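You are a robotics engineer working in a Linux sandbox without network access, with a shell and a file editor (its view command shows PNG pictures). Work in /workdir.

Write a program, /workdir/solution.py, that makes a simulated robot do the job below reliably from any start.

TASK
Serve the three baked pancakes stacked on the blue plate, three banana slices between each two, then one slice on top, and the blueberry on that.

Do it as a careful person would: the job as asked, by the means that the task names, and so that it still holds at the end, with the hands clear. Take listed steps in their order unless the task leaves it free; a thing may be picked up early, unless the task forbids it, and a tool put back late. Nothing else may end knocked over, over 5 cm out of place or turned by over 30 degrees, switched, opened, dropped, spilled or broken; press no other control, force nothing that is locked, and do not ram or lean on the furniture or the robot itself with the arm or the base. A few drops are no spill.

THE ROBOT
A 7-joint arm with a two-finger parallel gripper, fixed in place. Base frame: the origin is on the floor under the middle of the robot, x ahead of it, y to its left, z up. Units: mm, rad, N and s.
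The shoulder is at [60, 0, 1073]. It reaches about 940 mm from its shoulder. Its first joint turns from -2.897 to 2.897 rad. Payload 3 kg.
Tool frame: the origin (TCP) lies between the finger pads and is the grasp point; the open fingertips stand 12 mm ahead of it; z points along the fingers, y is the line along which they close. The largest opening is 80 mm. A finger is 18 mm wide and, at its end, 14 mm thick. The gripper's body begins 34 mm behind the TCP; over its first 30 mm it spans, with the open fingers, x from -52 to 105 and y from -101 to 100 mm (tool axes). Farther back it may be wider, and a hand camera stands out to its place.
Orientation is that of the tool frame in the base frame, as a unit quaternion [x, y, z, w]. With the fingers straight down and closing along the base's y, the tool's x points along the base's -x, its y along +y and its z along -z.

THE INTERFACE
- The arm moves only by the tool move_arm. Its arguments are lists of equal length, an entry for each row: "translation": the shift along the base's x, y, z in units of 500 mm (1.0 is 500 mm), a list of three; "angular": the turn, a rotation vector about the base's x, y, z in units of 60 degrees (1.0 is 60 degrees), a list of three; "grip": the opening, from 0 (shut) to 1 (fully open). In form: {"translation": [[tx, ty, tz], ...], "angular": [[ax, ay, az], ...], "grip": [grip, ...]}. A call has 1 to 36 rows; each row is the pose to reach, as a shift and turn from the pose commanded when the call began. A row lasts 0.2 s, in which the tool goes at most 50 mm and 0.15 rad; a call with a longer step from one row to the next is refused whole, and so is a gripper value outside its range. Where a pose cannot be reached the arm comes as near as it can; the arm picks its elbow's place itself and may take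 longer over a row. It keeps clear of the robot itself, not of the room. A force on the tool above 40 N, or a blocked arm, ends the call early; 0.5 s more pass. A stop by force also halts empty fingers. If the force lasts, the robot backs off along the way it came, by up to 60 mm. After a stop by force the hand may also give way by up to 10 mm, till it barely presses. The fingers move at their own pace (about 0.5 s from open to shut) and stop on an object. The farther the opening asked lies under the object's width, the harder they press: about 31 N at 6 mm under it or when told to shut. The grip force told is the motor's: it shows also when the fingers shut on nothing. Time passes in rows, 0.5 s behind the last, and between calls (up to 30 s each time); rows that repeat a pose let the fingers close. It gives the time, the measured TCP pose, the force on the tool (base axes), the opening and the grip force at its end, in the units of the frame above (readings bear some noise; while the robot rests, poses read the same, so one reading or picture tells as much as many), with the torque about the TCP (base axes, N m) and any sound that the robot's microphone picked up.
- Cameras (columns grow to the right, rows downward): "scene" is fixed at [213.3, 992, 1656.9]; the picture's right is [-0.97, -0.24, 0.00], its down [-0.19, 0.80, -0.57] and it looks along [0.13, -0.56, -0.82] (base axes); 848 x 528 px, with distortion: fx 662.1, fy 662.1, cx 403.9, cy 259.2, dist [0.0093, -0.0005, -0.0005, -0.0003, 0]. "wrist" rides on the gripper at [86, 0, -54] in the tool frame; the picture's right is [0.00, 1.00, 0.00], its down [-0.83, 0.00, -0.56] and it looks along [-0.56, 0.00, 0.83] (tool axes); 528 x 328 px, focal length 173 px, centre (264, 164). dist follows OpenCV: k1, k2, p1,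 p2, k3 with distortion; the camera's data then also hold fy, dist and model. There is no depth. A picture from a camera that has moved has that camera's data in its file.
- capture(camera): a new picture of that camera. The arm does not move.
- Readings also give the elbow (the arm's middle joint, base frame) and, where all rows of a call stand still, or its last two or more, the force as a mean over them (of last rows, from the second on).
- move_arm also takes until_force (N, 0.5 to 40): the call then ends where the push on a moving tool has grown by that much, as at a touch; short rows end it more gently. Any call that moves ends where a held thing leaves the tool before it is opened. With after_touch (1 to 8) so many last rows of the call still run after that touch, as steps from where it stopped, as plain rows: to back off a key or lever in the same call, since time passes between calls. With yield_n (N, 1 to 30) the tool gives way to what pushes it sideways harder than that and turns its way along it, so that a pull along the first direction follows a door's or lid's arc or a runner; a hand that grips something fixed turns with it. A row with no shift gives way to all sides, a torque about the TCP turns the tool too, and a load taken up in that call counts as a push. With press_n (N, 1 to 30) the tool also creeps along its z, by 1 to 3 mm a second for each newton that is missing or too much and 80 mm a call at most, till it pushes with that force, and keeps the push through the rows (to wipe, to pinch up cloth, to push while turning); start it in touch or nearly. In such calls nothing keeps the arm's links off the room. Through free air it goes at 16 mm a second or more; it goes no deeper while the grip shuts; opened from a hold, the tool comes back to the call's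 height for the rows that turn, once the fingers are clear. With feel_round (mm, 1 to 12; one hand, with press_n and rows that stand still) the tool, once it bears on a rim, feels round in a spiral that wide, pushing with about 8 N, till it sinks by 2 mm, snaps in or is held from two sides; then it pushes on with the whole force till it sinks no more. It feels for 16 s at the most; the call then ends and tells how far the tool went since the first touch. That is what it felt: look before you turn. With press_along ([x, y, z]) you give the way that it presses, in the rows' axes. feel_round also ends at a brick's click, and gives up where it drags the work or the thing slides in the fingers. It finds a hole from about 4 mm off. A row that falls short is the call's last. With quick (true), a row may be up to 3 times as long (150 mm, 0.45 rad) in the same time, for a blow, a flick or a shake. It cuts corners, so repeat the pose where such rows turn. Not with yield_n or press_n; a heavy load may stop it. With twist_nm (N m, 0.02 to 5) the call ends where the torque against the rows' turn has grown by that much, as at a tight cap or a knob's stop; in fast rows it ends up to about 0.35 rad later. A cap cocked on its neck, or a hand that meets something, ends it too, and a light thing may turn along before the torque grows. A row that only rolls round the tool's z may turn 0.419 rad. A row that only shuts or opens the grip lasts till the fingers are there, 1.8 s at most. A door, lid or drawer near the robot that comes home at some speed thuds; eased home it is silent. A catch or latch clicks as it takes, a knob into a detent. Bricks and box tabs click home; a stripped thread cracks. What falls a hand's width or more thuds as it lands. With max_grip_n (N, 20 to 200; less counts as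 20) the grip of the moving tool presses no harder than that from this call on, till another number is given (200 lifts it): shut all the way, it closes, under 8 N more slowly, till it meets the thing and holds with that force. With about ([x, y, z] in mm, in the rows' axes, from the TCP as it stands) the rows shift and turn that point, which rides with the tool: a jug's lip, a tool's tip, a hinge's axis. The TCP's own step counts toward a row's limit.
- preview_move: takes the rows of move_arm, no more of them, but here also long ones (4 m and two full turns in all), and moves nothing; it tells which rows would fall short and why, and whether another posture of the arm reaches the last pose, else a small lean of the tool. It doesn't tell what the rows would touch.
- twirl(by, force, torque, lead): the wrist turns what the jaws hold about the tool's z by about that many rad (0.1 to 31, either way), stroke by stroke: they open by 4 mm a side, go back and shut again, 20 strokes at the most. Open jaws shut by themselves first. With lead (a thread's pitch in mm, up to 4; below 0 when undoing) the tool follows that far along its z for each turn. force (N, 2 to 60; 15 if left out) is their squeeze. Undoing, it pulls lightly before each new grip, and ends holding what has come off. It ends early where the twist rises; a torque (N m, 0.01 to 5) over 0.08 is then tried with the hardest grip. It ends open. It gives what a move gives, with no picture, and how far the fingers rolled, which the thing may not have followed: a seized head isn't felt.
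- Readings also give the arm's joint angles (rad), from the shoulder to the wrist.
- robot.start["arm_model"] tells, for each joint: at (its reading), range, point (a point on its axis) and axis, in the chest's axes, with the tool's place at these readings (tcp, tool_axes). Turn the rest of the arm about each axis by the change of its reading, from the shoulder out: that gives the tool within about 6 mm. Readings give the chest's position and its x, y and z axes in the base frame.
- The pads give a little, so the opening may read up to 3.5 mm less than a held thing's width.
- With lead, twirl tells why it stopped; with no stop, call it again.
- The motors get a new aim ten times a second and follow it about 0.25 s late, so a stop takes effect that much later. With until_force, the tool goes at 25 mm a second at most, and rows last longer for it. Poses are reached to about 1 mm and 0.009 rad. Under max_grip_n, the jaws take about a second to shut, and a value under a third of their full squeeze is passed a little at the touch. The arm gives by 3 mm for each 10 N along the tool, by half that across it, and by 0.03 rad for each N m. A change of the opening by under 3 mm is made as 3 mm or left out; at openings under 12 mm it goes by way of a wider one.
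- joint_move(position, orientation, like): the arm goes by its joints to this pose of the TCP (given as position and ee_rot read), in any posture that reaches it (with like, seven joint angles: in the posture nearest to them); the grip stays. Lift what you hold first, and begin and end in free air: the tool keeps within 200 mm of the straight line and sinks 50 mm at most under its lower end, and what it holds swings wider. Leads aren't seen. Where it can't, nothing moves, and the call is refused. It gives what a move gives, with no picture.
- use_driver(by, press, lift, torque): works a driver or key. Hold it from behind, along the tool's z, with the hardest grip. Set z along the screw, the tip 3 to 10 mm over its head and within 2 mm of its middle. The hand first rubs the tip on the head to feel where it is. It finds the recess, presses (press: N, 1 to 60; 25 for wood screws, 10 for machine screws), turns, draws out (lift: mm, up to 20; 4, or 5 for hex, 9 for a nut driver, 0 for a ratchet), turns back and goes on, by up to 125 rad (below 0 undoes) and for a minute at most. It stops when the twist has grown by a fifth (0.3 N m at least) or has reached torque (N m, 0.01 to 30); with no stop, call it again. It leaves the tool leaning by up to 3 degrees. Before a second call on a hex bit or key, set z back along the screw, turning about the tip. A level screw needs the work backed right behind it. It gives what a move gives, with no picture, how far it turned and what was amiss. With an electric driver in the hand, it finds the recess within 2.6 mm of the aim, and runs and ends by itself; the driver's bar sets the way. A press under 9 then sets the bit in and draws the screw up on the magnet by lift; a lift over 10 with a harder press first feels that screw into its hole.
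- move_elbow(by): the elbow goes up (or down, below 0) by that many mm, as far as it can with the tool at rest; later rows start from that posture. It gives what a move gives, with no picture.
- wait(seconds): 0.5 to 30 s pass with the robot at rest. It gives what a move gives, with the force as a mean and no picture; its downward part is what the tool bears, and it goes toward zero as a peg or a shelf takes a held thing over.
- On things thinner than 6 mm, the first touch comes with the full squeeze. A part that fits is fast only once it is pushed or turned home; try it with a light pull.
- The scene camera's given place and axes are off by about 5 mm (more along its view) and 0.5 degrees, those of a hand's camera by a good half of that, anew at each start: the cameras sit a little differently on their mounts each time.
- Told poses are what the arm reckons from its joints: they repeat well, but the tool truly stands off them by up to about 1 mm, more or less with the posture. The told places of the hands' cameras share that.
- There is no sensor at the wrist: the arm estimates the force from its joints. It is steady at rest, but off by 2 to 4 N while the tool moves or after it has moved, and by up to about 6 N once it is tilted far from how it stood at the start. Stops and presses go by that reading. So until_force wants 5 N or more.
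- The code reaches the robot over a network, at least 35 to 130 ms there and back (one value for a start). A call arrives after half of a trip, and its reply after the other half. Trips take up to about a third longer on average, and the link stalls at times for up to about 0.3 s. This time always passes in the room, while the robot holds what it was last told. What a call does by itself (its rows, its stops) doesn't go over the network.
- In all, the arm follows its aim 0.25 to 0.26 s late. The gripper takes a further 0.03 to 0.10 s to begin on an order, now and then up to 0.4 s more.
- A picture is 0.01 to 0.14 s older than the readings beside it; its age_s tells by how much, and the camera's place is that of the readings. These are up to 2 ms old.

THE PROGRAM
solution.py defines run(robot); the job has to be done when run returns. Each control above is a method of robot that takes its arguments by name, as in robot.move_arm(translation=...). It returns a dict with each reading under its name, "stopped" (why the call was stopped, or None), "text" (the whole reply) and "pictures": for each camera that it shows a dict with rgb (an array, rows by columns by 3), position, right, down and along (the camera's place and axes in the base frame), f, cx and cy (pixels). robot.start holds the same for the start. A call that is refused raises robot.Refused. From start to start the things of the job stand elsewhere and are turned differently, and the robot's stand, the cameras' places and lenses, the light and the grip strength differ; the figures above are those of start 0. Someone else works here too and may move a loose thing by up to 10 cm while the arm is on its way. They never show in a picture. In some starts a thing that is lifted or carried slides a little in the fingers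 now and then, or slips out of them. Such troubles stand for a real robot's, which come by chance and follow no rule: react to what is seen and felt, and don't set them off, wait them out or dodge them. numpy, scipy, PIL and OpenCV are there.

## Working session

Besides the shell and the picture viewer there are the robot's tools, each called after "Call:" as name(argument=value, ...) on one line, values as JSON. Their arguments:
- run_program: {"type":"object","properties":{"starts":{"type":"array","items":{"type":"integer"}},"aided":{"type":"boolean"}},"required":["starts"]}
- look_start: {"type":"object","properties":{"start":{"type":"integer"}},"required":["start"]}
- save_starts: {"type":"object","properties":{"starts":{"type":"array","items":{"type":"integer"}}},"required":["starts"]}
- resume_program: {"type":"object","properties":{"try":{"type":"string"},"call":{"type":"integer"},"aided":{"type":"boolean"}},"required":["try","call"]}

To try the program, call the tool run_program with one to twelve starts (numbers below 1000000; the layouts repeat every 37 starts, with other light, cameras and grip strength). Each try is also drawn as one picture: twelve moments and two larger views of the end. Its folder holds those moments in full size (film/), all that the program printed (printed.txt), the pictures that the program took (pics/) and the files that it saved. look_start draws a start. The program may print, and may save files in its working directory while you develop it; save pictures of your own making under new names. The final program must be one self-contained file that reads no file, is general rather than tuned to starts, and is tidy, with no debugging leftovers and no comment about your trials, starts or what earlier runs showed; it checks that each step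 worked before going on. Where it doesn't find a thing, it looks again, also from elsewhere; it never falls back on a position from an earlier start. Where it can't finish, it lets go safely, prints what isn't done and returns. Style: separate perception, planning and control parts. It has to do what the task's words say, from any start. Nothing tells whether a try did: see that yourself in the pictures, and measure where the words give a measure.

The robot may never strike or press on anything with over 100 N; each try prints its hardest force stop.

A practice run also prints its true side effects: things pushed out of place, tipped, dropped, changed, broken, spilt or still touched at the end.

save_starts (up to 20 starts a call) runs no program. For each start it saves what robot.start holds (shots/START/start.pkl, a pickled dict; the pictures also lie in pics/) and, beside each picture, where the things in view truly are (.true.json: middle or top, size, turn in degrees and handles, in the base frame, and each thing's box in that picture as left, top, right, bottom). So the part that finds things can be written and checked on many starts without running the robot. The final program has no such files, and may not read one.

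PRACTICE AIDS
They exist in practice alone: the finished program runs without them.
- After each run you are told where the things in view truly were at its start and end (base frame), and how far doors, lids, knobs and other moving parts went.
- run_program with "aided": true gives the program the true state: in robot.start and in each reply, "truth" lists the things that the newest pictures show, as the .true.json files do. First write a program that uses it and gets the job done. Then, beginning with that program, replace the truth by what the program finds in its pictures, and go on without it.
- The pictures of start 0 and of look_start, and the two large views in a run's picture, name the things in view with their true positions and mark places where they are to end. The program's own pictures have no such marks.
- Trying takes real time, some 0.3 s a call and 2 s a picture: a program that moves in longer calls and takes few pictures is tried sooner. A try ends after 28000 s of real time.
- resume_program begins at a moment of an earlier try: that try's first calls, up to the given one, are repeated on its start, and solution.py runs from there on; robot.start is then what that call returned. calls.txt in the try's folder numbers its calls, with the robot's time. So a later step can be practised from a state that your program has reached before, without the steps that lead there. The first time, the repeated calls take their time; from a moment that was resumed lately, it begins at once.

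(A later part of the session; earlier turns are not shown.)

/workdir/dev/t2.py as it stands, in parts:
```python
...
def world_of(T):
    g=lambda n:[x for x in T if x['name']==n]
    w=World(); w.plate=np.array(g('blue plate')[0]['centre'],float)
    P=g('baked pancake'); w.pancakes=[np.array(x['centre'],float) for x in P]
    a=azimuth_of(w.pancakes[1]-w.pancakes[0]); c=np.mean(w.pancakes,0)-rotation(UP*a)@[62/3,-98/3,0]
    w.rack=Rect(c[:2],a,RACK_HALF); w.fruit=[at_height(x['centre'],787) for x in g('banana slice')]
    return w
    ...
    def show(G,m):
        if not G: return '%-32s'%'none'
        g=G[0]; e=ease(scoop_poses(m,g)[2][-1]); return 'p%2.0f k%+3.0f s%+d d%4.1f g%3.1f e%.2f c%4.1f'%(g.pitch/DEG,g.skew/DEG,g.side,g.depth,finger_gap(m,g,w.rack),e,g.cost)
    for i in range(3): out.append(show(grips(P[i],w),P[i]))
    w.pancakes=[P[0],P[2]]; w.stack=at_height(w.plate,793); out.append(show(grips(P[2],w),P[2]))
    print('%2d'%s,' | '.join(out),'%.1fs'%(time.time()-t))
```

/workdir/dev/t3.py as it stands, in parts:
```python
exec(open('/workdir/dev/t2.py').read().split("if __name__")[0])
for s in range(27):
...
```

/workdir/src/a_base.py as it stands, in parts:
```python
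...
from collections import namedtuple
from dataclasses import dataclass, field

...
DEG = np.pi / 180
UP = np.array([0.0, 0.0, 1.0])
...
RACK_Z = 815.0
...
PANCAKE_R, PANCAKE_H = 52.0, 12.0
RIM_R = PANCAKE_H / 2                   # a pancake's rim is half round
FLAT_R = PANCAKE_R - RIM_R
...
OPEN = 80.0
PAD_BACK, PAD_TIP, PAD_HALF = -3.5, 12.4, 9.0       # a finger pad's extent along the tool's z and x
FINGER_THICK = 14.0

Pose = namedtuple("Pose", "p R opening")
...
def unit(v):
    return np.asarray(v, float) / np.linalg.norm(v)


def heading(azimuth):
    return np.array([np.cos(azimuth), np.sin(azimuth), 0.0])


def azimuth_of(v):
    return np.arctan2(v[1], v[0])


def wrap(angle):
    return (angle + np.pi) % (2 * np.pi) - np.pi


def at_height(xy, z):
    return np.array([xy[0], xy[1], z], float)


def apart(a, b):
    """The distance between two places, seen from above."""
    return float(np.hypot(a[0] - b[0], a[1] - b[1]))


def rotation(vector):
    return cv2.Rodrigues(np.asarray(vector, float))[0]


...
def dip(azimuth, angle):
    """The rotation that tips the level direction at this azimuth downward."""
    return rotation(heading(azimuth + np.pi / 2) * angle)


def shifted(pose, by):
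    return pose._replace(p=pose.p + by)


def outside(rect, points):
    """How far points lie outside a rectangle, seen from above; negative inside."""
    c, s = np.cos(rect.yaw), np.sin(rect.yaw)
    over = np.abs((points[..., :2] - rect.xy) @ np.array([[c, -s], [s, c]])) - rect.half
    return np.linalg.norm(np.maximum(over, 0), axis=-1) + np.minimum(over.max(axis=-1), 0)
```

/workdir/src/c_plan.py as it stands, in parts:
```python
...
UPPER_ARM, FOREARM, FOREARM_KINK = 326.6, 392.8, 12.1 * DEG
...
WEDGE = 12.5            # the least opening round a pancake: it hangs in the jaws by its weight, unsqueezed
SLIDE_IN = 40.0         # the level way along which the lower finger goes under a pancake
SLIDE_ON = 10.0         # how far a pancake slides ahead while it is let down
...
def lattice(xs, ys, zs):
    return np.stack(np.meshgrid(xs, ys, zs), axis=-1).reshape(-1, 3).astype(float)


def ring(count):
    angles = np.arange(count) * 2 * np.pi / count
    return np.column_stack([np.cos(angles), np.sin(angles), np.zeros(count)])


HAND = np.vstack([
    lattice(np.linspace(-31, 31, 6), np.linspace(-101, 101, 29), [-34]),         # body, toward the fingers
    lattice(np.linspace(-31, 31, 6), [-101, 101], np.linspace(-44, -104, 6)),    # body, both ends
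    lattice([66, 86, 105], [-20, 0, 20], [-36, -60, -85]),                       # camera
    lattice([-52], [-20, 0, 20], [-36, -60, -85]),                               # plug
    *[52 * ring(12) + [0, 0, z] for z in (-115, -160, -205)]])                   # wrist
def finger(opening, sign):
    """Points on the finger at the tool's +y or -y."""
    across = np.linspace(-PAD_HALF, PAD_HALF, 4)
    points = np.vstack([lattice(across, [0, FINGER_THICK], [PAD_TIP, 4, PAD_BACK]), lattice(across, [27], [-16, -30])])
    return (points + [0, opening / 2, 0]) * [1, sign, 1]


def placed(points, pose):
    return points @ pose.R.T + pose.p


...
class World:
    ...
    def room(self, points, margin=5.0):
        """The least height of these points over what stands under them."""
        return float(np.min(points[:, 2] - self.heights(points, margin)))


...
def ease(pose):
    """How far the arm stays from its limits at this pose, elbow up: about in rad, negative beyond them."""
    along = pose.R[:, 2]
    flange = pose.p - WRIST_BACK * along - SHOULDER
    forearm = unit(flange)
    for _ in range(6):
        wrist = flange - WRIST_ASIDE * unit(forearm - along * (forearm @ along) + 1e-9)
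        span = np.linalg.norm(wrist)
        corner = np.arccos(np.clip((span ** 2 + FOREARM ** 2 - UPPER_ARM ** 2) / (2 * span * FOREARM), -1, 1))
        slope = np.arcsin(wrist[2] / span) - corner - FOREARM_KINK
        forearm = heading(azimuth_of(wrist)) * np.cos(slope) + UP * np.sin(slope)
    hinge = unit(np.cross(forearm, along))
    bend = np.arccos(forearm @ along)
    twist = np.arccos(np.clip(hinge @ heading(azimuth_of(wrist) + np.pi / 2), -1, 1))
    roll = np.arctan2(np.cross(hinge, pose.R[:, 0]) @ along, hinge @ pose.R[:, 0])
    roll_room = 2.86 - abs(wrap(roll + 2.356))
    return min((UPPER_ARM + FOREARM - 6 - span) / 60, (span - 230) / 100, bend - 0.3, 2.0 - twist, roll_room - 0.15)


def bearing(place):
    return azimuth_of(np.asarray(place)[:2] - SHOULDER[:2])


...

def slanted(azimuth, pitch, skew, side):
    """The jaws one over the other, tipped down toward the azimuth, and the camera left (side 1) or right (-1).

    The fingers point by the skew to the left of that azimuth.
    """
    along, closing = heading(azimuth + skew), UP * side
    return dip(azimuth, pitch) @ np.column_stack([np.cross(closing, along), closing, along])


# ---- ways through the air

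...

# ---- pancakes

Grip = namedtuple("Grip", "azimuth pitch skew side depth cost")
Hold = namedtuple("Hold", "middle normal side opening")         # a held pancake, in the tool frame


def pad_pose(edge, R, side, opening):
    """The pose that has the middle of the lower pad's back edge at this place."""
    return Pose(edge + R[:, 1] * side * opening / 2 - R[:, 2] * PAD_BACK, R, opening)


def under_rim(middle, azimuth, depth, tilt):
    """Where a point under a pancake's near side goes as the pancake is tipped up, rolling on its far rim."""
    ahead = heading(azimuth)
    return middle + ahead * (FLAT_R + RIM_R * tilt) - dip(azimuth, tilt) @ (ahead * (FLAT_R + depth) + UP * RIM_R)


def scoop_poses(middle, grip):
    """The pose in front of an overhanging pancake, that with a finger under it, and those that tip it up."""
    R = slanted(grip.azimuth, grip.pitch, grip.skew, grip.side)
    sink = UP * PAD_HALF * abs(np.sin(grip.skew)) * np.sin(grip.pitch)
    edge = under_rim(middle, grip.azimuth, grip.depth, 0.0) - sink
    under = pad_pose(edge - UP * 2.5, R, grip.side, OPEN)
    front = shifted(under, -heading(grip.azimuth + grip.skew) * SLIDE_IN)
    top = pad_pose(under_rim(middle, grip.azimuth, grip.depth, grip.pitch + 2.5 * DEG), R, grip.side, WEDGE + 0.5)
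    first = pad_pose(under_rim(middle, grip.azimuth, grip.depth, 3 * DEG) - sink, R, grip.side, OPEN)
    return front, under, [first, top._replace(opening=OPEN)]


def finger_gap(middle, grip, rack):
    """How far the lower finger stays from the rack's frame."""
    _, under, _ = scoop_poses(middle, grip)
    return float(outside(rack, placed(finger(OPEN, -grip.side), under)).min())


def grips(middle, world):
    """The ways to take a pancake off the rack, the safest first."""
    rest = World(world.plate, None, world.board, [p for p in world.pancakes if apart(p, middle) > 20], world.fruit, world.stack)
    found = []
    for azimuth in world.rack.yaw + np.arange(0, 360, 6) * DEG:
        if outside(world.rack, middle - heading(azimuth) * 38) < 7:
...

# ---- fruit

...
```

```bash
cd /workdir && python3 - <<'EOF'
s=open('src/c_plan.py').read()
a=s.index('def slanted('); b=s.index('# ---- ways through the air')
s=s[:a]+'''def slanted(azimuth, pitch, side):
    """The jaws one over the other and tipped down toward the azimuth; the camera is left (side 1) or right (-1)."""
    along, closing = heading(azimuth), UP * side
    return dip(azimuth, pitch) @ np.column_stack([np.cross(closing, along), closing, along])


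'''+s[b:]
s=s.replace("bend - 0.3, 2.0 - twist,","bend - 0.25, 2.15 - twist,")
a=s.index('# ---- pancakes'); b=s.index('# ---- fruit')
s=s[:a]+'''# ---- pancakes

Grip = namedtuple("Grip", "azimuth pitch side ahead aside cost")    # ahead, aside: the middle, from the pad's back edge
Hold = namedtuple("Hold", "middle normal side opening")             # a held pancake, in the tool frame
Scoop = namedtuple("Scoop", "front under lifting")
Laying = namedtuple("Laying", "above touch lowering leaving")


def pad_pose(edge, R, side, opening):
    """The pose that has the middle of the lower pad's back edge at this place."""
    return Pose(edge + R[:, 1] * side * opening / 2 - R[:, 2] * PAD_BACK, R, opening)


def tipped(middle, offset, azimuth, tilt):
    """Where a point of a pancake's underside goes as the pancake is tipped toward the azimuth, rolling on its rim."""
    ahead = heading(azimuth)
    return middle + ahead * (FLAT_R + RIM_R * tilt) + dip(azimuth, tilt) @ (offset - ahead * FLAT_R - UP * RIM_R)


def scoop(middle, grip):
    """The pose in front of an overhanging pancake, that with a finger under it, and those that start to tip it up.

    Shutting the jaws at the last of them tips it on until it is a little steeper than the pads.
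    """
    R = slanted(grip.azimuth, grip.pitch, grip.side)
    offset = -rotation(UP * grip.azimuth) @ [grip.ahead, grip.aside, 0.0]
    under = pad_pose(middle + offset - UP * (RIM_R + 2.5), R, grip.side, OPEN)
    top = pad_pose(tipped(middle, offset, grip.azimuth, grip.pitch + 2.5 * DEG), R, grip.side, WEDGE + 0.5)
    first = shifted(under, UP * min(6.0, top.p[2] - under.p[2]))
    return Scoop(shifted(under, -heading(grip.azimuth) * SLIDE_IN), under, [first, top._replace(opening=OPEN)])


def finger_gap(middle, grip, rack):
    """How far the lower finger stays from the rack's frame until it is above it."""
    _, under, (first, top) = scoop(middle, grip)
    poses = [under, first, shifted(first, (top.p - first.p) / 3)] + [top._replace(opening=OPEN - d) for d in (0, 6, 12, 24)]
    points = np.vstack([placed(finger(pose.opening, -grip.side), pose) for pose in poses])
    return float(outside(rack, points[points[:, 2] < RACK_Z + 1]).min())


def grips(middle, world):
    """The ways to take a pancake off the rack, the safest first."""
    rest = replace(world, rack=None, pancakes=[other for other in world.pancakes if apart(other, middle) > 20])
    found = []
    for azimuth in bearing(middle) + np.r_[-110:-14:5, 15:111:5] * DEG:
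        side = 1 if azimuth > bearing(middle) else -1
        sites = []
        for radius in (35.0, 37.0, 39.0, 41.0):
            for skew in np.arange(-70, 71, 5) * DEG:
                ahead, aside = radius * np.cos(skew) + 7.5, radius * np.sin(skew)
                if outside(world.rack, middle - heading(azimuth + skew) * radius) > 9:
                    sites.append((0.5 * radius + max(0.0, abs(aside) - 6) / 7, ahead, aside))
        for site_cost, ahead, aside in sorted(sites):
            grip = least_pitch(middle, Grip(azimuth, 0.0, side, ahead, aside, site_cost), world, rest)
            if grip is not None:
                found.append(grip)
                if finger_gap(middle, grip, world.rack) > SAFE_GAP:
                    break
    return sorted(found, key=lambda grip: grip.cost)


def least_pitch(middle, grip, world, rest):
    """The grip with the least pitch at which the hand clears everything, and its cost; None if there is none."""
    if finger_gap(middle, grip._replace(pitch=30 * DEG), world.rack) < LEAST_GAP - 0.5:
        return None
    for pitch in np.arange(24, 43, 2) * DEG:
        grip = grip._replace(pitch=pitch)
        front, under, lifting = scoop(middle, grip)
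        freedom = min(ease(front), ease(lifting[-1]))
        if freedom < -0.4:
            return None
        slide = [shifted(front, (under.p - front.p) * t) for t in (0, 0.25, 0.5, 0.75, 1)]
        hand = np.vstack([placed(HAND, pose) for pose in slide + lifting])
        lower = np.vstack([placed(finger(OPEN, -grip.side), pose) for pose in slide])
        if freedom > 0 and min(world.room(hand, 3.0), rest.room(lower)) > 4:
            gap = finger_gap(middle, grip, world.rack)
            cost = grip.cost + pitch / (6 * DEG) - 1.5 * min(gap, SAFE_GAP) - 12 * min(freedom, 0.25)
            return grip._replace(cost=cost) if gap >= LEAST_GAP else None
    return None


def expected_hold(grip):
    """How a pancake hangs in the jaws after this grip."""
    R = slanted(0.0, 0.0, grip.side)
    droop = dip(np.arctan2(grip.aside, grip.ahead), 7 * DEG)
    return Hold(R.T @ droop @ [grip.ahead, grip.aside, 0] + [0, 0, PAD_BACK], R.T @ droop @ UP, grip.side, WEDGE + 0.5)


def held_points(hold):
    """Points round a held pancake's rim, in the tool frame."""
    across = unit(np.cross(hold.normal, [0, 0, 1.0]))
    circle = ring(16) @ np.array([across, np.cross(hold.normal, across), hold.normal]) * PANCAKE_R
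    return np.vstack([hold.middle + circle + hold.normal * side for side in (-RIM_R, RIM_R)])


def tipping_skew(hold):
    """On open jaws a pancake tips away from the pad's nearest corner: this far left of where the fingers point."""
    aside = hold.side * hold.middle[0]
    return np.arctan2(aside - np.clip(aside, -PAD_HALF, PAD_HALF), hold.middle[2] - PAD_BACK)


def laying(hold, seat, floor, azimuth, world):
    """Poses that set a held pancake's far rim down and then lower its near side on the opening jaws.

    The seat is the middle of its underside as it is to lie, the floor the height of what is under the finger.
    """
    side, ahead = hold.side, heading(azimuth)
    middle = seat + UP * RIM_R - ahead * SLIDE_ON
    offset = -rotation(UP * azimuth) @ [hold.middle[2] - PAD_BACK, side * hold.middle[0], 0.0]

    def clear(*poses):
        return world.room(np.vstack([placed(HAND, pose) for pose in poses])) > 4

    for pitch in np.arange(22, 60) * DEG:
        R = slanted(azimuth, pitch, side)
        normal = R @ hold.normal
        lowest = hold.middle + FLAT_R * R.T @ unit(normal * normal[2] - UP)
        place = tipped(middle, UP * RIM_R, azimuth_of(normal), np.arccos(normal[2])) - R @ hold.middle
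        touch = Pose(at_height(place, middle[2] - (R @ lowest)[2] - 1.5), R, hold.opening)
        if clear(touch):
            break
    else:
        return None

    first_tilt, last_tilt = pitch, np.arcsin((floor + 22 - seat[2]) / (FLAT_R - offset @ ahead))
    lowering = []
    for t in np.linspace(0, 1, 11)[1:]:
        edge = tipped(middle, offset, azimuth, first_tilt + (last_tilt - first_tilt) * t)
        opening = hold.opening + (OPEN - hold.opening) * min(1.0, 1.35 * t)
        for pitch in np.arange(pitch - 2 * DEG, 80 * DEG, DEG / 2):
            pose = pad_pose(edge, slanted(azimuth, pitch, side), side, opening)
            pose = shifted(pose, UP * max(0.0, floor + 2.5 - placed(finger(opening, -side), pose)[:, 2].min()))
            if pitch > (20 + 36 * t) * DEG and clear(pose, shifted(pose, -ahead * 12 + UP * 4)):
                break
        else:
            return None
        lowering.append(pose)
    free = shifted(pose, -heading(azimuth + tipping_skew(hold)) * 24 + UP * 8)
    if not clear(free):
        return None
    return Laying(shifted(touch, UP * 16), touch, lowering, [free, shifted(free, UP * 50 - ahead * 10)])


def layings(hold, seat, floor, world, azimuths=None):
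    """The ways to lay a held pancake down, the safest first, each with the azimuth that the fingers point to."""
    found = []
    for azimuth in bearing(seat) + hold.side * np.arange(20, 111, 10) * DEG if azimuths is None else azimuths:
        plan = laying(hold, seat, floor, azimuth, world)
        if plan is not None and hold.side * wrap(azimuth - bearing(seat)) > 0:
            freedom = min(ease(pose) for pose in (plan.above, plan.lowering[-1], plan.leaving[-1]))
            steepness = -plan.touch.R[2, 2] - plan.lowering[-1].R[2, 2]
            if freedom > 0:
                found.append((4 * steepness - min(freedom, 0.6), azimuth, plan))
    return [(azimuth, plan) for _, azimuth, plan in sorted(found, key=lambda item: item[0])]


'''+s[b:]
s=s.replace("SLIDE_IN = 40.0 ","LEAST_GAP, SAFE_GAP = 2.8, 4.5      # between the lower finger and the rack's frame\nSLIDE_IN = 40.0 ")
open('src/c_plan.py','w').write(s)
s=open('src/a_base.py').read().replace("import dataclass, field","import dataclass, field, replace"); open('src/a_base.py','w').write(s)
s=open('dev/t2.py').read()
s=s.replace("e=ease(scoop_poses(m,g)[2][-1]); return 'p%2.0f k%+3.0f s%+d d%4.1f g%3.1f e%.2f c%4.1f'%(g.pitch/DEG,g.skew/DEG,g.side,g.depth,","e=ease(scoop(m,g)[2][-1]); return 'p%2.0f D%+3.0f a%2.0f/%+3.0f g%3.1f e%.2f c%4.1f'%(g.pitch/DEG,(g.azimuth-bearing(m))/DEG,g.ahead,g.aside,")
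s=s.replace("    w.pancakes=[P[0],P[2]]; w.stack=at_height(w.plate,793); out.append(show(grips(P[2],w),P[2]))\n","""    G=grips(P[2],w)
    if G:
        L=layings(expected_hold(G[0]),at_height(w.plate,766),766,replace(w,pancakes=P[:2]))
        out.append('lay %d'%len(L)+(' D%3.0f p%2.0f-%2.0f'%(wrap(L[0][0]-bearing(w.plate))/DEG,np.arcsin(-L[0][1].touch.R[2,2])/DEG,np.arcsin(-L[0][1].lowering[-1].R[2,2])/DEG) if L else ''))
""")
open('dev/t2.py','w').write(s)
EOF
python3 dev/t2.py
```

```text
 0 p24 D-45 a44/ +3 g5.0 e0.33 c12.8 | p24 D-45 a43/+10 g4.2 e0.27 c13.6 | p40 D+65 a44/ +3 g5.0 e0.73 c15.4 | lay 9 D 80 p42-56 7.1s
 1 p24 D-40 a44/+13 g4.7 e0.29 c14.8 | p24 D-40 a41/+19 g4.5 e0.25 c15.7 | none                             7.1s
 2 p24 D-45 a42/ +3 g4.2 e0.31 c12.1 | p24 D-45 a44/ +3 g4.8 e0.27 c12.8 | p38 D+65 a42/ +0 g3.9 e0.71 c15.1 | lay 9 D 90 p43-56 6.4s
 3 p24 D-60 a42/ -3 g4.5 e0.59 c11.8 | p24 D-50 a42/ -3 g4.7 e0.39 c11.8 | p40 D+40 a44/ +3 g4.6 e0.32 c15.4 | lay 9 D110 p42-56 4.9s
 4 p24 D-40 a42/ -3 g4.5 e0.31 c11.8 | p24 D-45 a44/ +3 g4.8 e0.34 c12.8 | p40 D+65 a42/ +0 g4.5 e0.32 c14.5 | lay 9 D 80 p43-56 6.0s
 5 p24 D-45 a44/ +3 g4.5 e0.29 c12.8 | p24 D-45 a46/ +7 g5.0 e0.26 c13.9 | p24 D+85 a46/ -3 g3.4 e0.58 c15.4 | lay 9 D 90 p42-56 7.4s
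 6 p24 D-50 a44/ +3 g4.7 e0.40 c12.8 | p24 D-45 a44/ +6 g4.5 e0.25 c12.9 | p40 D+60 a44/ +3 g4.9 e0.60 c15.4 | lay 9 D100 p42-56 6.5s
 7 p24 D-40 a44/ +3 g5.1 e0.26 c12.8 | p24 D-45 a46/ +7 g4.8 e0.32 c13.9 | p26 D+70 a46/ -3 g5.4 e0.18 c14.9 | lay 9 D 90 p42-56 7.2s
 8 p24 D-45 a42/ +3 g4.2 e0.31 c12.3 | p24 D-45 a44/ +3 g4.8 e0.27 c12.8 | p38 D+60 a44/ -3 g4.5 e0.63 c15.1 | lay 9 D 80 p42-56 6.3s
 9 p24 D-40 a42/ -3 g4.9 e0.44 c11.8 | p24 D-40 a42/ +3 g4.2 e0.30 c12.2 | p40 D+35 a48/ +7 g4.6 e0.23 c17.9 | lay 9 D 80 p41-56 6.2s
10 p24 D-35 a42/ -3 g4.5 e0.28 c11.9 | p24 D-40 a44/ +3 g5.4 e0.27 c12.8 | p40 D+45 a46/ +3 g5.3 e0.27 c16.4 | lay 6 D 60 p42-56 6.7s
11 p24 D-40 a46/ +7 g4.4 e0.23 c14.2 | p24 D-45 a41/+19 g4.5 e0.30 c15.7 | p24 D+55 a45/+17 g4.4 e0.28 c16.5 | lay 9 D110 p42-56 8.5s
12 p24 D-45 a41/+19 g4.6 e0.25 c15.7 | p24 D+45 a45/-17 g4.3 e0.25 c16.6 | p34 D+80 a46/ +3 g5.3 e0.44 c15.4 | lay 9 D 80 p42-56 7.8s
13 p24 D-40 a44/ +3 g5.0 e0.27 c12.8 | p24 D-45 a46/ +7 g4.6 e0.33 c13.9 | p40 D+60 a44/ +6 g3.9 e0.27 c16.3 | lay 8 D 80 p43-56 6.9s
14 p24 D-40 a42/ -3 g4.7 e0.27 c11.8 | p24 D-45 a44/ +3 g4.9 e0.31 c12.8 | p40 D+55 a44/ +3 g5.1 e0.57 c15.4 | lay 9 D 80 p42-56 5.7s
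15 p24 D-40 a42/ +3 g4.2 e0.31 c12.1 | p24 D-45 a44/ +6 g4.4 e0.34 c12.9 | p24 D+60 a46/ +3 g4.8 e0.24 c13.9 | lay 9 D110 p42-56 6.5s
16 p24 D-50 a42/ -3 g4.6 e0.51 c11.8 | p24 D-45 a42/ +3 g4.6 e0.31 c11.8 | p40 D+55 a42/ +0 g4.2 e0.56 c14.9 | lay 9 D 90 p43-56 5.1s
17 p24 D-45 a41/+19 g4.5 e0.27 c15.7 | p24 D+45 a39/-22 g4.4 e0.26 c16.3 | p26 D+70 a48/ +7 g4.3 e0.32 c15.6 | lay 8 D 90 p41-56 7.4s
18 p24 D-40 a42/ +3 g4.6 e0.32 c11.8 | p24 D-45 a44/ +3 g4.6 e0.35 c12.8 | p40 D+60 a42/ +3 g4.1 e0.30 c15.0 | lay 9 D 80 p43-56 6.0s
19 p24 D-65 a42/ -6 g3.9 e0.25 c12.6 | p24 D-70 a42/ -3 g4.9 e0.82 c11.8 | p40 D+35 a44/ -3 g4.8 e0.22 c15.7 | lay 9 D 90 p42-56 4.2s
20 p24 D-50 a42/ +0 g4.4 e0.56 c11.9 | p24 D-40 a42/ -3 g4.4 e0.25 c11.9 | p40 D+55 a42/ +0 g4.3 e0.60 c14.6 | lay 9 D 90 p43-56 5.0s
21 p24 D-45 a42/ -3 g4.6 e0.26 c11.8 | p24 D-45 a42/ +3 g3.9 e0.25 c12.7 | p40 D+50 a44/ +3 g4.7 e0.45 c15.4 | lay 9 D 90 p42-56 6.0s
22 p24 D-65 a42/ -3 g4.6 e0.76 c11.8 | p24 D-60 a42/ -3 g4.8 e0.61 c11.8 | p40 D+40 a42/ +0 g4.5 e0.30 c14.5 | lay 9 D 90 p43-56 4.7s
23 p24 D-55 a42/ -3 g4.6 e0.54 c11.8 | p24 D-50 a42/ +3 g4.6 e0.38 c11.8 | p40 D+50 a42/ +0 g4.5 e0.45 c14.4 | lay 9 D100 p43-56 4.9s
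24 p24 D-40 a42/ -3 g4.7 e0.40 c11.8 | p24 D-40 a42/ +6 g3.9 e0.27 c12.6 | p38 D+45 a46/ +3 g4.6 e0.31 c16.1 | lay 6 D 70 p42-56 5.9s
25 p24 D-40 a44/ +6 g4.7 e0.20 c13.4 | p24 D-45 a45/+10 g4.4 e0.28 c14.5 | p40 D+70 a44/ +3 g5.2 e0.63 c15.4 | lay 9 D100 p42-56 7.1s
26 p24 D-40 a46/ +7 g4.5 e0.25 c13.9 | p24 D-45 a41/+19 g4.6 e0.31 c15.7 | p40 D+50 a46/+14 g4.8 e0.23 c18.7 | lay 6 D 70 p42-56 7.6s
```

```bash
cd /workdir && cat > dev/t3.py <<'EOF'
exec(open('/workdir/dev/t2.py').read().split("if __name__")[0])
T=json.load(open(f'/workdir/shots/1/pics/000_scene.true.json'))['things']
w=world_of(T); m=w.pancakes[2]
def parts(pose):
    along = pose.R[:, 2]
    flange = pose.p - WRIST_BACK * along - SHOULDER
    forearm = unit(flange)
    for _ in range(20):
        wrist = flange - WRIST_ASIDE * unit(forearm - along * (forearm @ along) + 1e-9)
        span = np.linalg.norm(wrist)
        corner = np.arccos(np.clip((span ** 2 + FOREARM ** 2 - UPPER_ARM ** 2) / (2 * span * FOREARM), -1, 1))
        slope = np.arcsin(wrist[2] / span) - corner - FOREARM_KINK
        forearm = heading(azimuth_of(wrist)) * np.cos(slope) + UP * np.sin(slope)
    hinge = unit(np.cross(forearm, along))
    return span,np.arccos(forearm @ along),np.arccos(np.clip(hinge @ heading(azimuth_of(wrist) + np.pi / 2), -1, 1))
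for D in (20,25,30,35,40,45):
  az=bearing(m)+D*DEG
  for radius in (39,41,43):
    for skew in (35,45,55,65):
        g=Grip(az,24*DEG,1,radius*np.cos(skew*DEG)+7.5,radius*np.sin(skew*DEG),0)
        sc=scoop(m,g); gap=finger_gap(m,g,w.rack)
        if gap<2.5: continue
        slide = [shifted(sc.front, (sc.under.p - sc.front.p) * t) for t in (0, 0.25, 0.5, 0.75, 1)]
        print(D,radius,skew,'gap %.1f'%gap,'room',[round(w.room(placed(HAND,p),3)) for p in slide+sc.lifting],np.round(parts(sc.lifting[-1]),2))
EOF
python3 dev/t3.py
```

```text
20 41 55 gap 2.9 room [-51, -58, -54, -49, -44, -38, -42] [7.2404e+02 3.7000e-01 1.2700e+00]
20 41 65 gap 4.1 room [9, 9, 9, 7, -13, -9, 4] [7.2535e+02 3.6000e-01 1.3200e+00]
20 43 55 gap 4.9 room [9, 9, 9, 9, -6, 0, 8] [7.2376e+02 3.7000e-01 1.2700e+00]
20 43 65 gap 6.0 room [9, 9, 9, 9, 0, 5, 14] [7.2524e+02 3.6000e-01 1.3200e+00]
25 41 55 gap 3.4 room [9, 9, 9, 9, 7, 13, 16] [7.2115e+02 4.6000e-01 1.3300e+00]
25 41 65 gap 3.9 room [9, 9, 9, 9, -5, -1, 12] [7.2202e+02 4.5000e-01 1.3800e+00]
25 43 45 gap 3.5 room [9, 9, 9, 9, 7, 13, 19] [7.106e+02 4.400e-01 1.650e+00]
25 43 55 gap 5.4 room [9, 9, 9, 9, 9, 15, 17] [7.21e+02 4.60e-01 1.33e+00]
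25 43 65 gap 5.9 room [9, 9, 9, 9, 1, 6, 14] [7.2194e+02 4.5000e-01 1.3800e+00]
30 41 45 gap 2.5 room [9, 9, 9, 9, 9, 15, 19] [7.1383e+02 5.4000e-01 1.5500e+00]
30 41 55 gap 3.6 room [9, 9, 9, 9, 8, 14, 16] [7.2082e+02 5.5000e-01 1.3700e+00]
30 41 65 gap 3.5 room [9, 9, 9, 9, -5, -1, 12] [7.2362e+02 5.5000e-01 1.4000e+00]
30 43 45 gap 4.4 room [9, 9, 9, 9, 9, 15, 19] [7.1354e+02 5.4000e-01 1.5500e+00]
30 43 55 gap 5.6 room [9, 9, 9, 9, 9, 15, 17] [7.2079e+02 5.6000e-01 1.3700e+00]
30 43 65 gap 5.5 room [9, 9, 9, 9, 1, 6, 14] [7.2395e+02 5.5000e-01 1.4000e+00]
35 41 45 gap 3.1 room [9, 9, 9, 9, 9, 15, 19] [7.2011e+02 6.5000e-01 1.3600e+00]
35 41 55 gap 3.7 room [9, 9, 9, 9, 8, 14, 16] [7.2399e+02 6.5000e-01 1.3800e+00]
35 41 65 gap 2.9 room [9, 9, 9, 9, -5, -1, 12] [7.3095e+02 6.5000e-01 1.3800e+00]
35 43 35 gap 3.3 room [9, 9, 9, 9, 9, 15, 21] [7.1327e+02 6.4000e-01 1.5100e+00]
35 43 45 gap 5.1 room [9, 9, 9, 9, 9, 15, 19] [7.2005e+02 6.6000e-01 1.3500e+00]
35 43 55 gap 5.7 room [9, 9, 9, 9, 9, 15, 17] [7.2419e+02 6.6000e-01 1.3800e+00]
35 43 65 gap 4.9 room [9, 9, 9, 9, 1, 6, 14] [7.3148e+02 6.5000e-01 1.3800e+00]
40 41 45 gap 3.6 room [9, 9, 9, 9, 9, 15, 19] [726.09   0.75   1.35]
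40 41 55 gap 3.5 room [9, 9, 9, 9, 8, 14, 16] [733.14   0.75   1.36]
40 43 35 gap 4.4 room [9, 9, 9, 9, 9, 15, 21] [720.09   0.76   1.34]
40 43 45 gap 5.6 room [9, 9, 9, 9, 9, 15, 19] [726.15   0.76   1.35]
40 43 55 gap 5.4 room [9, 9, 9, 9, 9, 15, 17] [733.54   0.76   1.36]
40 43 65 gap 4.0 room [9, 9, 9, 9, 1, 6, 14] [740.68   0.75   1.36]
45 41 35 gap 3.2 room [9, 9, 9, 9, 9, 15, 21] [729.83   0.85   1.33]
45 41 45 gap 3.8 room [9, 9, 9, 9, 9, 15, 19] [736.95   0.85   1.33]
45 41 55 gap 3.0 room [9, 9, 9, 9, 8, 14, 16] [743.9    0.85   1.33]
45 43 35 gap 5.2 room [9, 9, 9, 9, 9, 15, 21] [729.75   0.86   1.33]
45 43 45 gap 5.8 room [9, 9, 9, 9, 9, 15, 19] [737.21   0.86   1.33]
45 43 55 gap 5.0 room [9, 9, 9, 9, 9, 15, 17] [744.5    0.85   1.33]
45 43 65 gap 2.9 room [9, 9, 9, 9, 1, 6, 14] [751.4    0.85   1.33]
```

```bash
cd /workdir && python3 - <<'EOF'
s=open('src/c_plan.py').read()
a=s.index('def grips('); b=s.index('def least_pitch')
s=s[:a]+'''def grips(middle, world):
    """The ways to take a pancake off the rack, the safest first."""
    rest = replace(world, rack=None, pancakes=[other for other in world.pancakes if apart(other, middle) > 20])
    sites = []
    for short in np.arange(26.5, 34, 1.0):                  # how far the fingertip stays from the middle
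        for aside in np.arange(-33.0, 34, 3):
            beside = max(0.0, abs(aside) - PAD_HALF)
            sites.append((0.5 * short + beside / 6 + abs(aside) / 50, PAD_LENGTH + np.sqrt(short ** 2 - beside ** 2), aside))
    sites = np.array(sorted(sites))
    corners = lattice([0, PAD_LENGTH - 1], [-PAD_HALF, 0, PAD_HALF], [0]) - np.c_[sites[:, 1:], np.zeros(len(sites))][:, None]
    found = []
    for azimuth in bearing(middle) + np.r_[-110:-14:5, 15:111:5] * DEG:
        side = 1 if azimuth > bearing(middle) else -1
        gaps = outside(world.rack, middle + corners @ rotation(UP * azimuth).T).min(axis=1)
        order = np.argsort(sites[:, 0] - 1.5 * np.minimum(gaps, SAFE_GAP + 0.5))
        for cost, ahead, aside in sites[order[gaps[order] > LEAST_GAP][:12]]:
            found.append(least_pitch(middle, Grip(azimuth, 0.0, side, ahead, aside, cost), world, rest))
    return sorted(filter(None, found), key=lambda grip: grip.cost)


'''+s[b:]
s=s.replace('''    if finger_gap(middle, grip._replace(pitch=30 * DEG), world.rack) < LEAST_GAP - 0.5:
        return None
''','')
s=s.replace('''        if freedom < -0.4:
            return None
''','''        if freedom < -0.25:
            return None
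''')
s=s.replace("    for _ in range(6):\n        wrist","    for _ in range(4):\n        wrist")
s=s.replace("(UPPER_ARM + FOREARM - 6 - span) / 60","(UPPER_ARM + FOREARM - 3 - span) / 70")
open('src/c_plan.py','w').write(s)
s=open('src/a_base.py').read().replace("FINGER_THICK = 14.0","PAD_LENGTH, FINGER_THICK = PAD_TIP - PAD_BACK, 14.0")
s=s.replace('''def heading(''','''def cross(a, b):
    return np.array([a[1] * b[2] - a[2] * b[1], a[2] * b[0] - a[0] * b[2], a[0] * b[1] - a[1] * b[0]])


def heading(''',1)
open('src/a_base.py','w').write(s)
s=open('src/c_plan.py').read().replace('np.cross(','cross('); open('src/c_plan.py','w').write(s)
EOF
python3 dev/t2.py
```

```text
 0 p24 D-45 a42/ +9 g4.3 e0.32 c 7.9 | p24 D-45 a44/ +9 g5.1 e0.28 c 8.7 | p38 D+60 a46/ +9 g6.7 e0.67 c12.0 | lay 9 D 80 p42-56 7.0s
 1 p24 D-40 a43/+15 g4.3 e0.29 c 9.5 | p24 D-40 a43/+18 g4.9 e0.26 c10.4 | p24 D+35 a46/+24 g4.6 e0.04 c16.5 | lay 9 D 80 p42-56 4.8s
 2 p24 D-45 a42/ +9 g4.8 e0.30 c 7.7 | p24 D-50 a43/ +9 g4.5 e0.38 c 8.2 | p36 D+55 a45/ +9 g6.3 e0.59 c11.2 | lay 9 D 90 p42-56 6.6s
 3 p24 D-60 a42/ +6 g4.8 e0.58 c 7.6 | p24 D-50 a42/ -3 g4.7 e0.39 c 7.6 | p40 D+55 a45/ -9 g6.8 e0.51 c11.8 | lay 8 D110 p42-56 6.4s
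 4 p24 D-40 a42/ +6 g4.8 e0.30 c 7.6 | p24 D-40 a42/ +9 g4.6 e0.21 c 8.2 | p40 D+60 a45/ +0 g7.2 e0.48 c11.7 | lay 9 D 80 p42-56 5.9s
 5 p24 D-45 a43/ +9 g5.0 e0.28 c 8.2 | p24 D-45 a44/ +9 g4.5 e0.26 c 8.7 | p24 D+85 a48/ -3 g5.3 e0.53 c10.6 | lay 9 D 90 p41-56 7.5s
 6 p24 D-45 a42/ +9 g4.6 e0.28 c 7.7 | p24 D-45 a43/ +9 g4.7 e0.25 c 8.2 | p40 D+65 a46/ +0 g7.6 e0.68 c12.2 | lay 9 D100 p42-56 7.4s
 7 p24 D-40 a43/ +6 g4.7 e0.26 c 8.1 | p24 D-45 a43/+12 g4.4 e0.31 c 8.8 | p26 D+65 a45/ +9 g4.7 e0.25 c 9.5 | lay 9 D 90 p42-56 6.2s
 8 p24 D-45 a42/ +9 g4.8 e0.30 c 7.7 | p24 D-45 a42/ +9 g4.2 e0.26 c 8.1 | p34 D+75 a46/ -9 g6.1 e0.92 c11.3 | lay 9 D 80 p42-56 6.9s
 9 p24 D-40 a42/ +0 g5.0 e0.44 c 7.5 | p24 D-45 a42/ +9 g4.5 e0.40 c 7.7 | p40 D+35 a49/ +9 g6.8 e0.22 c14.2 | lay 9 D 80 p41-56 5.3s
10 p24 D-40 a42/ +9 g4.7 e0.37 c 7.7 | p24 D-40 a42/ +9 g4.4 e0.26 c 7.9 | p40 D+45 a46/ +9 g7.2 e0.21 c12.8 | lay 7 D 60 p42-56 5.1s
11 p24 D-40 a43/+12 g4.3 e0.22 c 9.3 | p24 D-45 a43/+18 g4.9 e0.31 c10.4 | p24 D+55 a46/+15 g4.2 e0.31 c11.2 | lay 9 D110 p42-56 5.0s
12 p24 D-45 a45/+15 g4.8 e0.26 c10.3 | p24 D+45 a42/-21 g4.8 e0.24 c11.0 | p34 D+80 a46/ +6 g5.9 e0.39 c11.3 | lay 9 D 80 p42-56 5.7s
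13 p24 D-40 a42/ +9 g4.4 e0.26 c 7.9 | p24 D-45 a43/+12 g4.4 e0.32 c 8.9 | p40 D+60 a46/ +9 g6.9 e0.25 c12.3 | lay 8 D 70 p42-56 6.4s
14 p24 D-40 a42/ +0 g4.7 e0.27 c 7.5 | p24 D-45 a43/ +9 g5.1 e0.30 c 8.2 | p40 D+55 a45/ +9 g6.8 e0.58 c11.8 | lay 9 D 80 p42-56 6.4s
15 p24 D-40 a42/ +9 g4.8 e0.31 c 7.7 | p24 D-45 a43/ +9 g4.7 e0.34 c 8.2 | p24 D+60 a46/ +3 g4.8 e0.24 c 9.6 | lay 9 D110 p42-56 4.9s
16 p24 D-50 a42/ +0 g4.6 e0.51 c 7.5 | p24 D-50 a42/ +9 g4.6 e0.42 c 7.7 | p24 D+75 a47/ -9 g4.7 e0.45 c10.2 | lay 9 D 90 p42-56 5.0s
17 p24 D-45 a43/+18 g4.9 e0.28 c10.4 | p24 D+45 a41/-21 g4.3 e0.26 c10.7 | p26 D+70 a47/ +9 g4.6 e0.29 c10.5 | lay 8 D 80 p42-56 4.2s
18 p24 D-45 a42/ +9 g4.6 e0.42 c 7.7 | p24 D-40 a42/ +9 g4.5 e0.22 c 8.0 | p40 D+60 a45/ +3 g7.2 e0.31 c11.7 | lay 9 D 80 p42-56 5.8s
19 p24 D-65 a42/ -9 g4.7 e0.22 c 8.0 | p24 D-70 a42/ +0 g5.0 e0.82 c 7.5 | p40 D+40 a46/ -9 g7.0 e0.30 c12.3 | lay 9 D 90 p42-56 5.5s
20 p24 D-55 a42/ +9 g4.5 e0.64 c 7.7 | p24 D-50 a42/ +9 g4.4 e0.45 c 7.8 | p40 D+55 a45/ +0 g7.2 e0.60 c11.7 | lay 9 D 90 p42-56 5.2s
21 p24 D-45 a42/ -6 g4.7 e0.27 c 7.6 | p24 D-45 a42/ +9 g4.6 e0.24 c 7.8 | p40 D+60 a45/ +0 g7.1 e0.58 c11.7 | lay 9 D 90 p42-56 7.0s
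22 p24 D-65 a42/ +0 g4.7 e0.76 c 7.5 | p24 D-60 a42/ +0 g4.9 e0.61 c 7.5 | p40 D+40 a45/ +0 g7.4 e0.31 c11.7 | lay 9 D100 p42-56 6.1s
23 p24 D-55 a42/ +0 g4.7 e0.54 c 7.5 | p24 D-55 a42/ +9 g4.6 e0.48 c 7.7 | p40 D+50 a45/ +0 g7.4 e0.45 c11.7 | lay 9 D100 p42-56 6.2s
24 p24 D-40 a42/ +0 g4.8 e0.40 c 7.5 | p24 D-40 a42/ +9 g4.8 e0.26 c 7.7 | p38 D+45 a46/ +9 g6.3 e0.25 c12.1 | lay 7 D 70 p42-56 4.7s
25 p24 D-45 a44/ +9 g5.0 e0.31 c 8.7 | p24 D-45 a44/+12 g4.5 e0.28 c 9.2 | p40 D+75 a45/ +6 g7.1 e0.37 c11.8 | lay 9 D100 p42-56 7.0s
26 p24 D-40 a43/+12 g4.4 e0.24 c 9.1 | p24 D-40 a44/+15 g4.8 e0.21 c10.3 | p40 D+45 a44/+21 g6.2 e0.28 c14.6 | lay 7 D 70 p43-56 5.4s
```

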